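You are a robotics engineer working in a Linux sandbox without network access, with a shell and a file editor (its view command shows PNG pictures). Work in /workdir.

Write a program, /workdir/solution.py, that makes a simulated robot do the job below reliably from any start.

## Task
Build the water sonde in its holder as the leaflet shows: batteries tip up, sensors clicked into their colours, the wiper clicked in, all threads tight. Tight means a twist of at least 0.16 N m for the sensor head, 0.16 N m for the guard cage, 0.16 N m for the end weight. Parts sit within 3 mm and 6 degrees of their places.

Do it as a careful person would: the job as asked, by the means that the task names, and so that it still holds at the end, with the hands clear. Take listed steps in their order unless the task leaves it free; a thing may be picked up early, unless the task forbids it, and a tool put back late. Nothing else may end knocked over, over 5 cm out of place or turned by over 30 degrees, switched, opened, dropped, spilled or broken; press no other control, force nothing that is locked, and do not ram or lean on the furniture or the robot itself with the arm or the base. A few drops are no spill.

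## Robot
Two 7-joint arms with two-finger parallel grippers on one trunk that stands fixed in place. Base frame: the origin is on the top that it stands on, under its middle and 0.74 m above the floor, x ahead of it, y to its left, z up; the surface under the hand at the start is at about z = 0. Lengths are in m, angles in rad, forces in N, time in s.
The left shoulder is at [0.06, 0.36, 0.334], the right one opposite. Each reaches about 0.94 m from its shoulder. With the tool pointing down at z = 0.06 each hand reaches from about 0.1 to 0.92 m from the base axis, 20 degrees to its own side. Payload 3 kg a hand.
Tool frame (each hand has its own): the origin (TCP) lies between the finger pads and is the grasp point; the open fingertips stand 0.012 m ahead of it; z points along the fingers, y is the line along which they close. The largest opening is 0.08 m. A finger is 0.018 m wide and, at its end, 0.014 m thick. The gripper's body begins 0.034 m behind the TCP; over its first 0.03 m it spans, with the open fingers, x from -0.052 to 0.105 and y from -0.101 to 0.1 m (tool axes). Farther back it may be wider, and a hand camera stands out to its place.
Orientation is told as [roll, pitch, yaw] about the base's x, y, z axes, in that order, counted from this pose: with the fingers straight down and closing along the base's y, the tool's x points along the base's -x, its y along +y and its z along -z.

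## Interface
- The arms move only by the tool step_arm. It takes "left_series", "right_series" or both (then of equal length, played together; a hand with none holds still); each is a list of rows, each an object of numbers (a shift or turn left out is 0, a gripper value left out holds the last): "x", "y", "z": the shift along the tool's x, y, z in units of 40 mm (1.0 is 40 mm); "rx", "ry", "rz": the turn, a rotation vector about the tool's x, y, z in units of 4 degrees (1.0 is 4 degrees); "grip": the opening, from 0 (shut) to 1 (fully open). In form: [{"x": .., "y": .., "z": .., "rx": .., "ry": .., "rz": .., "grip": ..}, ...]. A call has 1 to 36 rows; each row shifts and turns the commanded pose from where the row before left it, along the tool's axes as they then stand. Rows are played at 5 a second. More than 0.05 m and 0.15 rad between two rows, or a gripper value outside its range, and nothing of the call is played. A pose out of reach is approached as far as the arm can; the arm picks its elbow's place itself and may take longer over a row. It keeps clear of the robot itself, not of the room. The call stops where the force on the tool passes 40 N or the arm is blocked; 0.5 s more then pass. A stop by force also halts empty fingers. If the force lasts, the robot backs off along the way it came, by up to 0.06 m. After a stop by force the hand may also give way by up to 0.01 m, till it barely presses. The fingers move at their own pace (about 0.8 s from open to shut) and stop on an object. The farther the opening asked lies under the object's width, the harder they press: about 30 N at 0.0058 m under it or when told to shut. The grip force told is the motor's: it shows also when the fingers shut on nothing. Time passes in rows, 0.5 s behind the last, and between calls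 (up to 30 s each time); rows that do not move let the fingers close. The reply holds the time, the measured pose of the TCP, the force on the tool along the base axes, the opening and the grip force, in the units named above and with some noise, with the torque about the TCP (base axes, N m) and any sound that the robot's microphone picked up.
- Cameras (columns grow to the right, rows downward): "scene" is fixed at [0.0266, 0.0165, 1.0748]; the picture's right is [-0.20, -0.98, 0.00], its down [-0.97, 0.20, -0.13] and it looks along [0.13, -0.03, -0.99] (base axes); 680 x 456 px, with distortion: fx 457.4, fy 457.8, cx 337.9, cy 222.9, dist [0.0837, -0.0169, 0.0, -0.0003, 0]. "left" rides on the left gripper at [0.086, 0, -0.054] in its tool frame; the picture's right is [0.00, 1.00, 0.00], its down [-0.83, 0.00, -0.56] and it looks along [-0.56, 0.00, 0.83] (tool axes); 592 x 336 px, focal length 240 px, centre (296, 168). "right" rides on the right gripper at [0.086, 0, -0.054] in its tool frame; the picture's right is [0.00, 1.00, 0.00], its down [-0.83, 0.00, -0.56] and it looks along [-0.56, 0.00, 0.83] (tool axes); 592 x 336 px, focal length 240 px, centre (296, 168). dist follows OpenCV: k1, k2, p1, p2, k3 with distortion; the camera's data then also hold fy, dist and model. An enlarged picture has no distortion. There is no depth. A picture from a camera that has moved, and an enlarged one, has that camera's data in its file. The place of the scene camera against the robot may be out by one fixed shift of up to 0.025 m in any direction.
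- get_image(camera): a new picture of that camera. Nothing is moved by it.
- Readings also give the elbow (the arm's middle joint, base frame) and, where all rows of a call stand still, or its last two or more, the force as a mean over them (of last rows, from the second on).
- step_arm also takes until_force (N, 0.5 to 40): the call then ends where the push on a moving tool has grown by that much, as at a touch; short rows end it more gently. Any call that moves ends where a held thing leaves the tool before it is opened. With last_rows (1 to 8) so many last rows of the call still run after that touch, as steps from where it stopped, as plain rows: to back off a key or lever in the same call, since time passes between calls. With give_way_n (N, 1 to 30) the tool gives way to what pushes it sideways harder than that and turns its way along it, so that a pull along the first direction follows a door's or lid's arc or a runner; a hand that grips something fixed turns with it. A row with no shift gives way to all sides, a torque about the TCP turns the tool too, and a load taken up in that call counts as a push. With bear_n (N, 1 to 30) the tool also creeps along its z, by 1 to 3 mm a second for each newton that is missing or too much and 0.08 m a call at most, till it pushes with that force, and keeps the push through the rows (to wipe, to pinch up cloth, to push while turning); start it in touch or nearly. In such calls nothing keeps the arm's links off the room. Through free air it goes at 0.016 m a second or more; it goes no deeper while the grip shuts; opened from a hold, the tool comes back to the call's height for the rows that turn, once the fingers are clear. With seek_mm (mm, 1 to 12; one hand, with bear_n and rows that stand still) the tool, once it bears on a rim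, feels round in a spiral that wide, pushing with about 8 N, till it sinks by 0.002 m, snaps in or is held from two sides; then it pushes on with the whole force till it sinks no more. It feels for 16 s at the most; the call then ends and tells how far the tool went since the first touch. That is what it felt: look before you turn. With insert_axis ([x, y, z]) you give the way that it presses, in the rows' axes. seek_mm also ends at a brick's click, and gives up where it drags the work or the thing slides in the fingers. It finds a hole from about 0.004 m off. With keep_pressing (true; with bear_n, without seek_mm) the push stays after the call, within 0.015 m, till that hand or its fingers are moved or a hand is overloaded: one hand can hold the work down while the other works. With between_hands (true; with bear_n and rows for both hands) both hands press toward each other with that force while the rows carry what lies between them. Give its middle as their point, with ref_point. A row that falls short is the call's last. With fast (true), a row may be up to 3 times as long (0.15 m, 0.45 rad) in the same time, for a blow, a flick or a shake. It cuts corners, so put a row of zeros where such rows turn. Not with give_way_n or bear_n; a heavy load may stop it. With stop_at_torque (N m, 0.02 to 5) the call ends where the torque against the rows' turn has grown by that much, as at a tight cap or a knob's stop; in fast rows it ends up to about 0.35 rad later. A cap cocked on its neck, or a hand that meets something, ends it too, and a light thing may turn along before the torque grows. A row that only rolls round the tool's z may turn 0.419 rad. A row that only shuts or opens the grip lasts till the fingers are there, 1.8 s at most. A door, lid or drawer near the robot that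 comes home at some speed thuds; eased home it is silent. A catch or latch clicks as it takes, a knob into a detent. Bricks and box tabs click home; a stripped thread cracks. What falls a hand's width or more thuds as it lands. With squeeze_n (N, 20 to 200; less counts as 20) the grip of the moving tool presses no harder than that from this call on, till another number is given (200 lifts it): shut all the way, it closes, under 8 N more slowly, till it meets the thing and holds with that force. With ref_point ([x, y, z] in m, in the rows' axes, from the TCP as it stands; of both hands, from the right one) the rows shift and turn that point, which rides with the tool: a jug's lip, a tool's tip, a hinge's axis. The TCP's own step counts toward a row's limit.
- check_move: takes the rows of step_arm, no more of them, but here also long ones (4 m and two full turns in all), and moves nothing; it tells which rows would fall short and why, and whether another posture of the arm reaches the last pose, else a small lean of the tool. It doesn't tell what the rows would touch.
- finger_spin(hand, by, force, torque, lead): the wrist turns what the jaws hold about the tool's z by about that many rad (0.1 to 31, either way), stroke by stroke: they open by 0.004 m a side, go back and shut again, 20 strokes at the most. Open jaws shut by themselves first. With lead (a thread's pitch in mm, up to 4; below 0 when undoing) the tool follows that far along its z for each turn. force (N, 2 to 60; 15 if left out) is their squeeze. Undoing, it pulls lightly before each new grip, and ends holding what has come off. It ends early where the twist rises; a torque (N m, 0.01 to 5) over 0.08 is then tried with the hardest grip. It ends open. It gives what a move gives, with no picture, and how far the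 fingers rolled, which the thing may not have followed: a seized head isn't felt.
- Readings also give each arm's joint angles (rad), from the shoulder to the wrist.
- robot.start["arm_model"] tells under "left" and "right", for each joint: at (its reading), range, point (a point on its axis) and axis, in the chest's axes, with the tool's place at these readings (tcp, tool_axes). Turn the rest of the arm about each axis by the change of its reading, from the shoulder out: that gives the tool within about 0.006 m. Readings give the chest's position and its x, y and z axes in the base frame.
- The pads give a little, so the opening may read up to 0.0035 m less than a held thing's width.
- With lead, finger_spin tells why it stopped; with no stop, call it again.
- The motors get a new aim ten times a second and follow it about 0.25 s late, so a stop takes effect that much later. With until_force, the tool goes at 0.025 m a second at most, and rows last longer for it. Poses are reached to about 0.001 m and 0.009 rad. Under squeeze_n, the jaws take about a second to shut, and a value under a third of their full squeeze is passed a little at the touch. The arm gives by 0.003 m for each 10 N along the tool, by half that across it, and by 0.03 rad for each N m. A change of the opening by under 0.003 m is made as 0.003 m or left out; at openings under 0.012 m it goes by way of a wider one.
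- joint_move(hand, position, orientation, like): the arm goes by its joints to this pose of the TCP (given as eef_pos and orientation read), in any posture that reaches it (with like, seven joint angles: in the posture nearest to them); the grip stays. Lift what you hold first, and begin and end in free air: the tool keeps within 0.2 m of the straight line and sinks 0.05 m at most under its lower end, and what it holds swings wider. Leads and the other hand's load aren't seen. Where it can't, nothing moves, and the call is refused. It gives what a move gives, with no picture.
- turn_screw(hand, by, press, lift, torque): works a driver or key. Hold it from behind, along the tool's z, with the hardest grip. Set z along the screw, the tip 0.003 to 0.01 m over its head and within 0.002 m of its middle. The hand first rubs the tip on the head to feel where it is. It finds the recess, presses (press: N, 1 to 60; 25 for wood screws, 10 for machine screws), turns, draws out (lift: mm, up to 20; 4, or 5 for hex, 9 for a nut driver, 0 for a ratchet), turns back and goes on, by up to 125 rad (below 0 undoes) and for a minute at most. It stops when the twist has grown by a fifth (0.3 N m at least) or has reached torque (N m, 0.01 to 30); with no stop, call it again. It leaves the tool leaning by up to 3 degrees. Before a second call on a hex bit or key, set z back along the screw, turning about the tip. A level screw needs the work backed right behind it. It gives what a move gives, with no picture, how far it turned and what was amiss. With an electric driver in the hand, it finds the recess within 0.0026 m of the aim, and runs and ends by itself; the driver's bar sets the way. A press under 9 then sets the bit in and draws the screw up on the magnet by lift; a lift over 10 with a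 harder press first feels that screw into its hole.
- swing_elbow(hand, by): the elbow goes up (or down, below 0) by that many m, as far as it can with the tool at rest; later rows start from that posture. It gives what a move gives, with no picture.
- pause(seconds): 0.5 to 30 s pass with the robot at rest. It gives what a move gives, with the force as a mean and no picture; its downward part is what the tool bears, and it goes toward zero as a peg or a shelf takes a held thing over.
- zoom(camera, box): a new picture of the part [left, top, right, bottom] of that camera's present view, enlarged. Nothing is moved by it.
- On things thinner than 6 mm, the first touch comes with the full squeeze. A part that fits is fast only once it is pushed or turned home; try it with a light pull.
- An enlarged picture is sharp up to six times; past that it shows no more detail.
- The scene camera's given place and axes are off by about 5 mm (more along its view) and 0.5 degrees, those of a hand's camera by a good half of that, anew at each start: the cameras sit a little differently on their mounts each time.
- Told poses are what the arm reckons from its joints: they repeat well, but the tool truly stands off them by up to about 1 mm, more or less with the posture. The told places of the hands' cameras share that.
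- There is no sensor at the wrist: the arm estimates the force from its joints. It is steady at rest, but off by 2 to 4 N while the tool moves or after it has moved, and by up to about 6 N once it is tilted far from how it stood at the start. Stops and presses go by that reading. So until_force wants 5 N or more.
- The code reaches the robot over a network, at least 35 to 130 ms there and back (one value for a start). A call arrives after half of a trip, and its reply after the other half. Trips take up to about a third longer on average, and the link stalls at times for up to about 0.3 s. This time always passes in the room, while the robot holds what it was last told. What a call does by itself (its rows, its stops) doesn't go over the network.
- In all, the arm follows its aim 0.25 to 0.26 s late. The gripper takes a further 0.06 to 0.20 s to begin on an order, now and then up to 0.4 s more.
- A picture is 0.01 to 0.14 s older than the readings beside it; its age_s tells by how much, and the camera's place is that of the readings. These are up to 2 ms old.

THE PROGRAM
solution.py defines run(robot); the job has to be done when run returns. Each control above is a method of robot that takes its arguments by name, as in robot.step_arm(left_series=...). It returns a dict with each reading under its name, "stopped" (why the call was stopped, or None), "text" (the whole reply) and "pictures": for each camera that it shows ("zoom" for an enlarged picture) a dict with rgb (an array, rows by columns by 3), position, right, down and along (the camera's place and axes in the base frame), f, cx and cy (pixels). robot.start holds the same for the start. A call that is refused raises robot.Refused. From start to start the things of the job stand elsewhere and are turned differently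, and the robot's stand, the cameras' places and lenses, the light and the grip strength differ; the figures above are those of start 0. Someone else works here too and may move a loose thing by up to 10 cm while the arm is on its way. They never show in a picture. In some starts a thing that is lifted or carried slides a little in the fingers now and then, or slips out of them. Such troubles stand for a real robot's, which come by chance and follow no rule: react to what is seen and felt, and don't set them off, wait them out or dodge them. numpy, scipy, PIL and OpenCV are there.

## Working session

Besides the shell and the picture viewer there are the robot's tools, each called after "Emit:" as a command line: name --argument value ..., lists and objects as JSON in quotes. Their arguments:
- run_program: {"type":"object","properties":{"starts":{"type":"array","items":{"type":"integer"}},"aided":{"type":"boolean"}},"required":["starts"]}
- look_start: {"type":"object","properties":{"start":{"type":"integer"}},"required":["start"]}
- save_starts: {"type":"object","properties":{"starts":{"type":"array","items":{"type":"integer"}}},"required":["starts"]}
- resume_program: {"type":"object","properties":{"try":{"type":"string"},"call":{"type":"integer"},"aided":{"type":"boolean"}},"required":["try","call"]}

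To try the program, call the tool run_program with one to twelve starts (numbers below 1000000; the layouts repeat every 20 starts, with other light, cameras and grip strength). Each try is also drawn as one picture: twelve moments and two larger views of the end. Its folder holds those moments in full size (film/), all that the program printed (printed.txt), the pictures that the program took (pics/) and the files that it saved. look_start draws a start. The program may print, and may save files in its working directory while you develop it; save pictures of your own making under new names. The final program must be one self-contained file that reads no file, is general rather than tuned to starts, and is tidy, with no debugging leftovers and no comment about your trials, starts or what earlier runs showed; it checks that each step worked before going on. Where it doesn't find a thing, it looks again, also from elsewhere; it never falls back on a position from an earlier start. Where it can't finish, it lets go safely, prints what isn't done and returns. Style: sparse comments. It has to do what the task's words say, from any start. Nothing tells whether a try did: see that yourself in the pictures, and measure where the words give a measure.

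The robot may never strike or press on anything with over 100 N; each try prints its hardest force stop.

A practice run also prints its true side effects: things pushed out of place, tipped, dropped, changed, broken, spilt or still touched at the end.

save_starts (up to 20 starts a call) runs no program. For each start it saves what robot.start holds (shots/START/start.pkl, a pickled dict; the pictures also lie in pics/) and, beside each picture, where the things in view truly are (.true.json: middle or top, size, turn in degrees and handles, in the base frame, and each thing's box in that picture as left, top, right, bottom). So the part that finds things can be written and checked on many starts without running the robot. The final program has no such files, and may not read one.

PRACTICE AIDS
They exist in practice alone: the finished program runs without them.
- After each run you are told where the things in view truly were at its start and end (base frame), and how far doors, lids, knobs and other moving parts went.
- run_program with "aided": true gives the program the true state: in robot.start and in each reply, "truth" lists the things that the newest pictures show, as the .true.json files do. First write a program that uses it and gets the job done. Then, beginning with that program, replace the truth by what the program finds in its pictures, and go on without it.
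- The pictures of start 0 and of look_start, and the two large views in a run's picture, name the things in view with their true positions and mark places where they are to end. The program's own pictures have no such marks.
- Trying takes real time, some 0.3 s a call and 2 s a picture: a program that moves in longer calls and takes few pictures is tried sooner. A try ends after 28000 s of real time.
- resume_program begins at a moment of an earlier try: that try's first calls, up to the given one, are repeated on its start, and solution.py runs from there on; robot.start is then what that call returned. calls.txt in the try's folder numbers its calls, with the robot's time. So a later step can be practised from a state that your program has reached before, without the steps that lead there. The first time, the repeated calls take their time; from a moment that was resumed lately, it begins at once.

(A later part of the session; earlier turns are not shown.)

```bash
cd /workdir && ls && wc -l src/* && cat runs/023_start1/log.txt | head -150
```

```text
data
dev
pics
runs
shots
solution.py
src
start0
v
worlds
   96 src/a_base.py
  151 src/b_shapes.py
  276 src/c_vision.py
  388 src/d_arm.py
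  213 src/e_world.py
  135 src/f_bench.py
  248 src/g_plan.py
  327 src/h_job.py
 1834 total
[2 3s] survey 
[14 10s]   best leaflet 0.80 [ 592. -138.    0.] up 1 cpu 0.2
[14 10s]   best holder 0.94 [381.  -98.4   0. ] up 1 cpu 1.4
[16 17s] calibrate left
[34 43s]   fit 14 holder 0.64 moved [-0.2  0.4  0. ] 
[37 50s] calibrate right
[56 78s]   fit 20 holder 0.64 moved [-1.3 -0.5  0. ] 
[56 78s] survey 
[72 98s]   best leaflet 0.97 [ 598. -142.    0.] up 1 cpu 0.2
[72 98s]   best block 0.92 [495.2 183.9   0. ] up 1 cpu 1.1
[72 98s]   best block 0.89 [ 374.7 -318.6    0. ] up 1 cpu 1.1
[72 98s]   best sensor head 0.80 [ 247.8 -107.6    0. ] up 1 cpu 0.4
[72 98s]   best battery housing 0.89 [381.2  77.5   0. ] up 1 cpu 0.1
[72 98s]   best guard cage 0.68 [ 215.7 -208.2   29. ] up 0 cpu 0.7
[72 98s]   best end weight 0.83 [ 512.4 -335.7    0. ] up 1 cpu 0.1
[72 98s]   best drying capsule 0.97 [500.4 138.1   5. ] up 1 cpu 0.1
[72 98s]   best red sensor 0.82 [ 352.2 -272.9    5. ] up 1 cpu 0.1
[72 98s]   best yellow sensor 0.85 [ 402.5 -322.4    5. ] up 1 cpu 0.1
[72 98s]   best green sensor 0.89 [ 347.7 -317.1    5. ] up 1 cpu 0.1
[72 98s]   best white sensor 0.83 [ 408.5 -278.1    5. ] up 1 cpu 0.1
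[72 98s]   best battery 0.94 [314.  109.6   0. ] up 1 cpu 0.1
[72 98s]   best battery 0.94 [ 468.9 -166.4    0. ] up 1 cpu 0.1
[72 98s]   best battery 0.85 [360.2 346.6   0. ] up 1 cpu 0.1
[72 98s]   best battery 0.70 [346.7 295.6   0. ] up 1 cpu 0.1
[72 98s]   best wiper 0.70 [ 482.4 -520.8    4.8] up 0 cpu 1.5
[72 98s]   plan_pick sensor head left end [ 247.8 -107.6   40. ] yaw -135 cost 0.14 q [ 1.2  0.2  0.   2.4 -0.   0.5 -1.2](0.0, (0, 0), 0.02) cpu 0.5
[72 98s]   plan_pick battery right end [ 468.1 -163.5   48. ] yaw -75 cost 0.55 q [ 0.4  0.1 -0.   2.6 -0.   0.5  1.8](0.003, (0, 0), 0.02) cpu 1.0
[72 98s] build battery housing
[72 98s]   plan_pick battery housing right end [381.2  77.5  54. ] yaw 77 cost 0.09 q [ 0.9  0.3  0.   2.2 -0.   0.6 -0.4](0.0, (0, 0), 0.02) cpu 0.3
[75 110s]   best battery housing 0.95 [381.2  77.5   0. ] up 1 cpu 0.0
[75 110s]   fit 29 battery housing 0.89 moved [-0.1  0.1  0. ] err [ 0.1 -0.4 -0. ] tilt 0.0/0 yaw 23/-158
[75 110s]   fit 29 battery housing 0.63 moved [-0.2  0.1  0. ] err [ 0.1 -0.4  0. ] tilt 0.0/0 yaw 56/-158
[75 110s]   fit 29 battery housing 0.60 moved [-0.2  0.1  0. ] err [ 0.1 -0.4 -0. ] tilt 0.0/0 yaw 68/-158
[75 110s]   fit 29 battery housing 0.63 moved [-0.2  0.1  0. ] err [ 0.1 -0.4  0. ] tilt 0.0/0 yaw 79/-158
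[75 110s]   fit 29 battery housing 0.87 moved [-0.1  0.1  0. ] err [ 0.1 -0.4 -0. ] tilt 0.0/0 yaw 112/-158
[75 110s]   fit 29 battery housing 0.89 moved [-0.1  0.1  0. ] err [ 0.1 -0.4 -0. ] tilt 0.0/0 yaw 112/-158
[82 123s]   held 30 battery housing [0.85, 0.83, 0.39, 0.3, 0.27, 0.29] hold [-0.6  0.3 53.4] d [-0.6  0.3 -0.6] deg [ 0.  -0.6  0.5] err [-0.8 -0.1  0.7] tilt 0.5/0 yaw 89/-180
[82 123s]   fit 30 holder 0.59 moved [-0.2  0.3  0. ] 
[85 126s]   held 31 battery housing [0.79, 0.68, 0.39, 0.36, 0.4, 0.3] hold [-0.2  0.2 53.4] d [ 0.4 -0.1 -0. ] deg [-0.   0.4  0.1] err [-0.9 -0.4  1.1] tilt 0.3/0 yaw 90/-179
[85 126s]   fit 31 holder 0.56 moved [-0.2 -0.6  0. ] 
[87 130s]     r step_arm 9 {'until_force': 8} p [ 379.2 -100.5   62.3] F [ 0.3 -1.6  0. ] Mz 0.02 q7 -0.368 w 0.058 row 9 (right hand): TOUCH was asked; the commanded pose now  
[89 132s] press_home right battery housing
[93 138s]     r step_arm 9 {'until_force': 8} p [ 378.8 -100.3   94.6] F [-0.8 -0.4  1.2] Mz 0.01 q7 -0.36 w 0.04 row 8 (right hand): TOUCH was asked; the commanded pose now  
[94 140s] build drying capsule
[94 140s]   plan_pick drying capsule right end [500.4 138.1  66. ] yaw 120 cost 0.03 q [ 0.8  0.5  0.   1.7 -0.   0.8 -1.2](0.0, (0, 0), 0.02) cpu 0.6
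[98 145s]   best drying capsule 1.01 [500.4 137.4   5. ] up 1 cpu 0.0
[98 145s]   fit 32 drying capsule 0.90 moved [-0.1 -0.1  0. ] err [-0.7  0.2 -0.5] tilt 0.0/0 yaw 0/-87
[105 158s]   held 33 drying capsule [0.59, 0.67, 0.47, 0.35, 0.58, 0.4] hold [ 6.4  0.3 58.9] d [ 6.4  0.3 -2.1] deg [-0.2  6.1 -0. ] err [-0.3 -3.6  1.1] tilt 5.8/0 yaw 105/-102
[105 158s]   fit 33 battery housing 0.92 moved [0.1 0.1 0. ] err [-0.8 -0.4 -0. ] tilt 0.0/0 yaw 90/-179
[108 161s]   held 34 drying capsule [0.64, 0.65, 0.77, 0.6, 0.64, 0.73] hold [-0.7  0.5 60.6] d [-7.1  0.2  1.7] deg [-0.1 -7.1  0. ] err [-0.9 -0.9  0.7] tilt 7.0/6 yaw 106/-102
[108 161s]   fit 34 battery housing 0.91 moved [ 0.2 -0.2  0. ] err [-0.7 -0.6 -0. ] tilt 0.0/0 yaw 91/-179
[113 169s]     r step_arm 17 {'until_force': 8} p [ 380.  -100.9  108.8] F [ 0.3 -0.1  0.3] Mz 0.07 q7 -1.112 w 0.0126 row 17 (right hand): TOUCH was asked; the commanded pose now 
[115 172s] press_home right drying capsule
[119 178s]     r step_arm 9 {'until_force': 8} p [ 379.3 -100.2  121.3] F [ 0.4 -1.9  0.1] Mz 0.06 q7 -1.155 w 0.0 row 8 (right hand): TOUCH was asked; the commanded pose now  
[120 179s] build battery
[120 179s]   plan_pick battery right end [314.8 106.7  48. ] yaw 105 cost 0.48 q [ 1.1  0.3  0.   2.3 -0.   0.6 -0.8](0.003, (0, 0), 0.02) cpu 1.3
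[124 186s]   best battery 0.95 [314.7 110.4   0. ] up 1 cpu 0.0
[124 186s]   fit 35 green battery 0.89 moved [-0.1 -0.3  0. ] err [-0.4 -1.   0. ] tilt 0.0/0 yaw 0/-42
[132 200s]   held 36 battery [0.95, 0.6, 0.62, 0.5, 0.36, 0.41] hold [-4.1 -0.1 46.4] d [-1.1 -0.1 -1.6] deg [ 0.1 -1.2  0. ] err [-0.8  0.   0.7] tilt 1.3/0 yaw 91/-56
[132 200s]   fit 36 battery housing 0.83 moved [0.4 0.  0. ] err [-0.2 -0.6 -0. ] tilt 0.0/0 yaw 90/180
[135 203s]   held 37 battery [0.8, 0.8, 0.55, 0.33, 0.41, 0.38] hold [-3.5 -0.1 46.3] d [ 0.6 -0.  -0. ] deg [0.  0.4 0. ] err [-0.4 -0.5  0.6] tilt 0.4/1 yaw 90/-56
[135 203s]   fit 37 battery housing 0.92 moved [ 0.2 -0.2  0. ] err [-0.  -0.7 -0. ] tilt 0.0/0 yaw 90/180
[137 209s]     r step_arm 17 {'until_force': 8} p [ 380.3 -118.9   95.1] F [-0.5 -1.1  1.9] Mz 0.15 q7 -0.906 w 0.0133 row 17 (right hand): TOUCH was asked; the commanded pose now 
[139 212s] press_home right battery
[143 218s]     r step_arm 9 {'until_force': 8} p [ 380.4 -120.   110.6] F [-0.2  0.   2.6] Mz 0.01 q7 -0.927 w 0.0 row 9 (right hand): TOUCH was asked; the commanded pose now  
[144 219s] build battery
[144 219s]   plan_pick battery right end [ 469.7 -169.3   48. ] yaw 105 cost 0.52 q [ 0.4  0.1 -0.   2.6 -0.   0.5 -1.4](0.003, (0, 0), 0.02) cpu 0.9
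[148 224s]   best battery 0.93 [ 467.4 -166.4    0. ] up 1 cpu 0.0
[148 224s]   fit 38 green battery 0.77 moved [-0.  -0.6  0. ] err [-0.6  0.1  0. ] tilt 0.0/0 yaw 0/-174
[155 238s]   held 39 battery [0.81, 0.75, 0.61, 0.44, 0.42, 0.41] hold [-3.8  0.2 46.5] d [-0.8  0.2 -1.5] deg [-0.1 -1.  -0. ] err [-0.8 -0.8 -0.3] tilt 1.0/1 yaw 180/-99
[155 238s]   fit 39 battery housing 0.82 moved [-0.  -0.1  0. ] err [-0.1 -0.8 -0. ] tilt 0.0/0 yaw 90/-180
[158 241s]   held 40 battery [0.82, 0.74, 0.51, 0.33, 0.43, 0.15] hold [-3.5  0.1 46. ] d [ 0.3 -0.1 -0.6] deg [0.1 0.2 0. ] err [-1.2 -0.4  0.8] tilt 0.3/1 yaw 180/-99
[158 241s]   fit 40 battery housing 0.84 moved [-0.2  0.1  0. ] err [-0.3 -0.7  0. ] tilt 0.0/0 yaw 90/-180
[160 247s]     r step_arm 17 {'until_force': 8} p [ 398.5 -100.1   94.8] F [-0.9 -0.3  2. ] Mz 0.09 q7 -2.403 w 0.0133 row 17 (right hand): TOUCH was asked; the commanded pose now 
[162 250s] press_home right battery
[166 256s]     r step_arm 9 {'until_force': 8} p [ 399.  -100.6  110.7] F [0.  0.4 2.2] Mz 0.05 q7 -2.456 w 0.0 row 9 (right hand): TOUCH was asked; the commanded pose now  
[167 258s] build battery
[167 258s]   plan_pick battery right end [363.1 347.4  48. ] yaw -165 cost 0.60 q [ 1.2  0.9 -0.   1.1 -0.   1.1 -2.2](0.003, (0, 0), 0.02) cpu 0.4
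[171 264s]   best battery 0.93 [360.2 345.1   0. ] up 1 cpu 0.0
[171 264s]   fit 41 green battery 0.87 moved [0.4 0.1 0. ] err [-0.4  0.2  0. ] tilt 0.0/0 yaw 0/-70
[178 280s]   held 42 battery [0.95, 0.54, 0.54, 0.56, 0.32, 0.35] hold [-4.1  0.4 46.3] d [-1.1  0.4 -1.7] deg [-0.1 -1.3 -0. ] err [ 0.8 -0.1 -0. ] tilt 1.3/0 yaw 0/95
[178 280s]   fit 42 battery housing 0.80 moved [0.2 0.4 0. ] err [-0.1 -0.4  0. ] tilt 0.0/0 yaw 90/180
[181 283s]   held 43 battery [0.8, 0.74, 0.49, 0.44, 0.48, 0.27] hold [-3.6  0.4 46. ] d [ 0.5  0.  -0.3] deg [-0.   0.4 -0. ] err [ 0.   0.5 -0.3] tilt 0.5/1 yaw -0/95
[181 283s]   fit 43 battery housing 0.86 moved [ 0.3 -0.3  0. ] err [ 0.2 -0.7  0. ] tilt 0.0/0 yaw 90/180
[186 291s]     r step_arm 17 {'until_force': 8} p [ 362.3 -100.9   94.4] F [-1.8 -0.4  2.3] Mz 0.12 q7 0.675 w 0.0131 row 17 (right hand): TOUCH was asked; the commanded pose now 
[188 294s] press_home right battery
[192 300s]     r step_arm 9 {'until_force': 8} p [ 361.5 -100.4  110.9] F [ 0.5 -1.   1.5] Mz 0.06 q7 0.71 w 0.0 row 8 (right hand): TOUCH was asked; the commanded pose now  
[193 302s] build battery
[193 302s]   plan_pick battery right end [349.3 294.1  48. ] yaw -30 cost 0.94 q [ 1.2  0.7 -0.   1.5 -0.   0.9  1.7](-0.003, (0, 0), 0.02) cpu 0.3
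[197 307s]   best battery 0.96 [348.2 294.9   0. ] up 1 cpu 0.0
[197 307s]   fit 44 green battery 0.83 moved [-0.2  0.   0. ] err [-0.1 -0.1  0. ] tilt 0.0/0 yaw 0/109
[204 323s]   held 45 battery [0.96, 0.49, 0.71, 0.51, 0.25, 0.4] hold [ 2.   0.2 46.3] d [-1.   0.2 -1.7] deg [-0.  -1.1  0. ] err [-0.8  0.1 -0.2] tilt 1.2/0 yaw 90/-131
[204 323s]   fit 45 battery housing 0.77 moved [-0.8 -0.1  0. ] err [-0.7 -0.7  0. ] tilt 0.0/0 yaw 90/-180
[207 326s]   held 46 battery [0.93, 0.67, 0.7, 0.47, 0.25, 0.31] hold [ 2.3  0.  46. ] d [ 0.3 -0.2 -0.4] deg [ 0.1  0.2 -0. ] err [-0.4  0.6  0.5] tilt 0.3/1 yaw 89/-131
[207 326s]   fit 46 battery housing 0.86 moved [-0. -0.  0.] err [-0.7 -0.8  0. ] tilt 0.0/0 yaw 89/-180
[210 332s]     r step_arm 17 {'until_force': 8} p [379.9 -81.5  94.5] F [ 0.7 -2.5  2. ] Mz 0.06 q7 -0.798 w 0.0131 row 17 (right hand): TOUCH was asked; the commanded pose now 
[212 336s] press_home right battery
[216 342s]     r step_arm 9 {'until_force': 8} p [379.9 -80.9 110.7] F [-0.6 -0.8  2.3] Mz 0.02 q7 -0.829 w 0.0 row 9 (right hand): TOUCH was asked; the commanded pose now  
[217 343s] build sensor head
[217 343s]   plan_pick sensor head left end [ 247.8 -107.6   40. ] yaw -135 cost 0.14 q [ 1.2  0.2  0.   2.4 -0.   0.5 -1.2](0.0, (0, 0), 0.02) cpu 0.5
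[224 357s]   best sensor head 0.90 [ 247.8 -106.1    0. ] up 1 cpu 0.1
[224 357s]   fit 47 sensor head 0.66 moved [-0.2 -0.2  0. ] err [-0.4  0.6  0. ] tilt 0.0/0 yaw 7/7
[232 370s]   held 48 sensor head [0.74, 0.73, 0.41, 0.31, 0.29, 0.26] hold [ 0.5  0.1 38. ] d [ 0.5  0.1 -2. ] deg [-0.1  0.3 -0.3] err [-0.5  0.4  1.9] tilt 0.3/0 yaw -1/-1
[232 370s]   fit 48 battery housing 0.68 moved [0.7 0.8 0. ] err [ 0. -0.  0.] tilt 0.0/0 yaw 89/-180
[235 373s]   held 49 sensor head [0.74, 0.73, 0.46, 0.38, 0.29, 0.3] hold [ 0.6  0.1 37.7] d [ 0.1  0.  -0.4] deg [-0.  0. -0.] err [-0.2  0.5  1.6] tilt 0.3/0 yaw -1/-1
[235 373s]   fit 49 battery housing 0.80 moved [-0.2 -0.1  0. ] err [-0.2 -0.1  0. ] tilt 0.0/0 yaw 89/-180
[240 379s]     l step_arm 8 {'until_force': 8} p [ 379.7 -100.5  116.1] F [-0.4 -0.1 -0.4] Mz -0.02 q7 -1.414 w 0.058 row 7 (left hand): TOUCH was asked; the commanded pose now l 
[242 382s] screw sensor head
[242 382s] !! TROUBLE in plan_strokes : no hand has room to turn the sensor head
[242 382s]   plan_pick sensor head left end [ 380.  -100.2  118.4] yaw -136 cost 0.01 q [ 1.   0.2 -0.   2.2 -0.   0.8 -1.4](0.0, (0, 0), 0.02) cpu 0.7
[252 398s]   held 50 sensor head [0.78, 0.75, 0.8, 0.39, 0.39, 0.25] hold [ 0.5  0.  40.6] d [0.6 0.1 0.6] deg [-0.1  0.3  0. ] err [0.5 0.1 1.3] tilt 0.1/0 yaw -1/-1
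[252 398s]   fit 50 battery housing 0.79 moved [0.4 0.2 0. ] err [0.2 0.  0. ] tilt 0.0/0 yaw 89/-180
[255 401s]   held 51 sensor head [0.77, 0.76, 0.45, 0.39, 0.31, 0.31] hold [ 0.4 -0.2 40. ] d [-0.  -0.3 -0.6] deg [-0.1 -0.  -0.1] err [0.1 0.2 2.1] tilt 0.2/0 yaw -1/-1
[255 401s]   fit 51 battery housing 0.84 moved [-0.4 -0.2  0. ] err [-0.2 -0.2  0. ] tilt 0.0/0 yaw 89/-180
[259 406s]     l step_arm 8 {'until_force': 8} p [ 380.  -100.4  118.5] F [-1.5  0.9  0.5] Mz -0.12 q7 -1.391 w 0.0576 row 7 (left hand): TOUCH was asked; the commanded pose now l 
[261 409s] screw sensor head
[261 409s] !! TROUBLE in plan_strokes : no hand has room to turn the sensor head
[261 409s]   plan_pick sensor head left end [380.1 -99.9 118.5] yaw -136 cost 0.01 q [ 1.   0.2 -0.   2.2 -0.   0.8 -1.4](0.0, (0, 0), 0.02) cpu 0.6
[271 425s]   held 52 sensor head [0.78, 0.76, 0.79, 0.3, 0.36, 0.29] hold [ 0.2 -0.2 40.5] d [ 0.1 -0.1  0.5] deg [-0.2 -0.1  0.1] err [-0.2  0.4  1.5] tilt 0.1/0 yaw -2/-2
[271 425s]   fit 52 battery housing 0.74 moved [-0.1  0.9  0. ] err [-0.3  0.7  0. ] tilt 0.0/0 yaw 89/-180
[274 429s]   held 53 sensor head [0.77, 0.75, 0.78, 0.39, 0.36, 0.34] hold [ 0.4 -0.1 40.7] d [0.2 0.1 0.1] deg [-0.1  0.1  0.2] err [0.  1.  1.3] tilt 0.1/0 yaw -2/-2
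[274 429s]   fit 53 battery housing 0.79 moved [ 0.2 -0.2  0. ] err [-0.1  0.5  0. ] tilt 0.0/0 yaw 89/-180
[277 433s]     l step_arm 8 {'until_force': 8} p [ 380.2 -100.2  118.5] F [0.7 1.3 2.4] Mz -0.07 q7 -1.396 w 0.0578 row 7 (left hand): TOUCH was asked; the commanded pose now l 
[279 436s] screw sensor head
[279 436s] !! TROUBLE in plan_strokes : no hand has room to turn the sensor head
[279 436s]   plan_pick sensor head left end [380.3 -99.8 117.8] yaw -136 cost 0.01 q [ 1.   0.2 -0.   2.2 -0.   0.8 -1.4](0.0, (0, 0), 0.02) cpu 0.7
[289 451s]   held 54 sensor head [0.75, 0.72, 0.72, 0.35, 0.34, 0.28] hold [ 0.2 -0.1 40.1] d [ 0.3 -0.2  0.1] deg [-0.   0.3 -0.4] err [-0.   0.5  2.3] tilt 0.4/0 yaw -1/-1
[289 451s]   fit 54 battery housing 0.78 moved [-0.4  0.3  0. ] err [-0.5  0.7  0. ] tilt 0.0/0 yaw 89/179
[292 455s]   held 55 sensor head [0.76, 0.75, 0.47, 0.39, 0.29, 0.28] hold [-0.1  0.  39.6] d [-0.3  0.2 -0.5] deg [-0.  -0.1  0.2] err [0.2 0.8 1.7] tilt 0.4/0 yaw -1/-1
[292 455s]   fit 55 battery housing 0.80 moved [-0.1 -0.4  0. ] err [-0.6  0.4  0. ] tilt 0.0/0 yaw 88/179
[294 458s]     l step_arm 8 {'until_force': 8} p [379.8 -99.6 118. ] F [0.9 2.6 0.7] Mz -0.04 q7 -1.405 w 0.0578 row 6 (left hand): TOUCH was asked; the commanded pose now l 
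[296 461s] screw sensor head
[296 461s] !! TROUBLE in plan_strokes : no hand has room to turn the sensor head
[296 461s]   plan_pick sensor head left end [379.7 -99.7 118.4] yaw -137 cost 0.01 q [ 1.   0.2 -0.   2.2 -0.   0.8 -1.4](0.0, (0, 0), 0.02) cpu 0.7
[306 477s]   held 56 sensor head [0.78, 0.77, 0.8, 0.36, 0.41, 0.28] hold [ 0.3  0.  40.5] d [0.4 0.2 0.5] deg [-0.1  0.1 -0.3] err [0.3 0.3 1.2] tilt 0.1/0 yaw -2/-2
[306 477s]   fit 56 battery housing 0.72 moved [1.1 0.1 0. ] err [0.5 0.5 0. ] tilt 0.0/0 yaw 88/-180
[309 480s]   held 57 sensor head [0.77, 0.76, 0.47, 0.39, 0.29, 0.31] hold [ 0.1 -0.1 40.2] d [-0.2 -0.1 -0.3] deg [-0. -0.  0.] err [0.1 0.8 1.4] tilt 0.1/0 yaw -2/-2
[309 480s]   fit 57 battery housing 0.81 moved [-0.7 -0.2  0. ] err [-0.2  0.4  0. ] tilt 0.0/0 yaw 88/-180
[314 486s]     l step_arm 8 {'until_force': 8} p [379.6 -99.2 118.2] F [0.9 2.1 0.9] Mz -0.15 q7 -1.407 w 0.0578 row 7 (left hand): TOUCH was asked; the commanded pose now l 
[316 489s] screw sensor head
[316 489s] !! TROUBLE in plan_strokes : no hand has room to turn the sensor head
[316 489s]   plan_pick sensor head left end [379.7 -99.1 118. ] yaw -137 cost 0.01 q [ 1.   0.2 -0.   2.2 -0.   0.8 -1.4](0.0, (0, 0), 0.02) cpu 0.7
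[326 505s]   held 58 sensor head [0.76, 0.73, 0.58, 0.36, 0.32, 0.26] hold [-0.2  0.  39.8] d [-0.3  0.1 -0.2] deg [-0.1 -0.3  0.2] err [-0.   0.6  1.5] tilt 0.1/0 yaw -2/-2
[326 505s]   fit 58 battery housing 0.76 moved [-0.5 -0.7  0. ] err [-0.7 -0.3  0. ] tilt 0.0/0 yaw 88/-180
[329 508s]   held 59 sensor head [0.76, 0.75, 0.73, 0.37, 0.39, 0.3] hold [-0.  -0.2 40. ] d [ 0.2 -0.2  0.2] deg [-0.1  0.2 -0.1] err [0.2 0.8 1.8] tilt 0.1/0 yaw -1/-2
[329 508s]   fit 59 battery housing 0.86 moved [-0.1 -0.   0. ] err [-0.8 -0.3  0. ] tilt 0.0/0 yaw 88/-180
[331 511s]     l step_arm 8 {'until_force': 8} p [379.6 -99.9 117.8] F [-1.4  0.4  0.6] Mz -0.11 q7 -1.403 w 0.0578 row 7 (left hand): TOUCH was asked; the commanded pose now l 
[333 514s] screw sensor head
[333 514s] !! TROUBLE in plan_strokes : no hand has room to turn the sensor head
[333 514s]   plan_pick sensor head left end [379.5 -99.8 117.8] yaw -137 cost 0.01 q [ 1.   0.2 -0.   2.2 -0.   0.8 -1.4](0.0, (0, 0), 0.02) cpu 0.7
```

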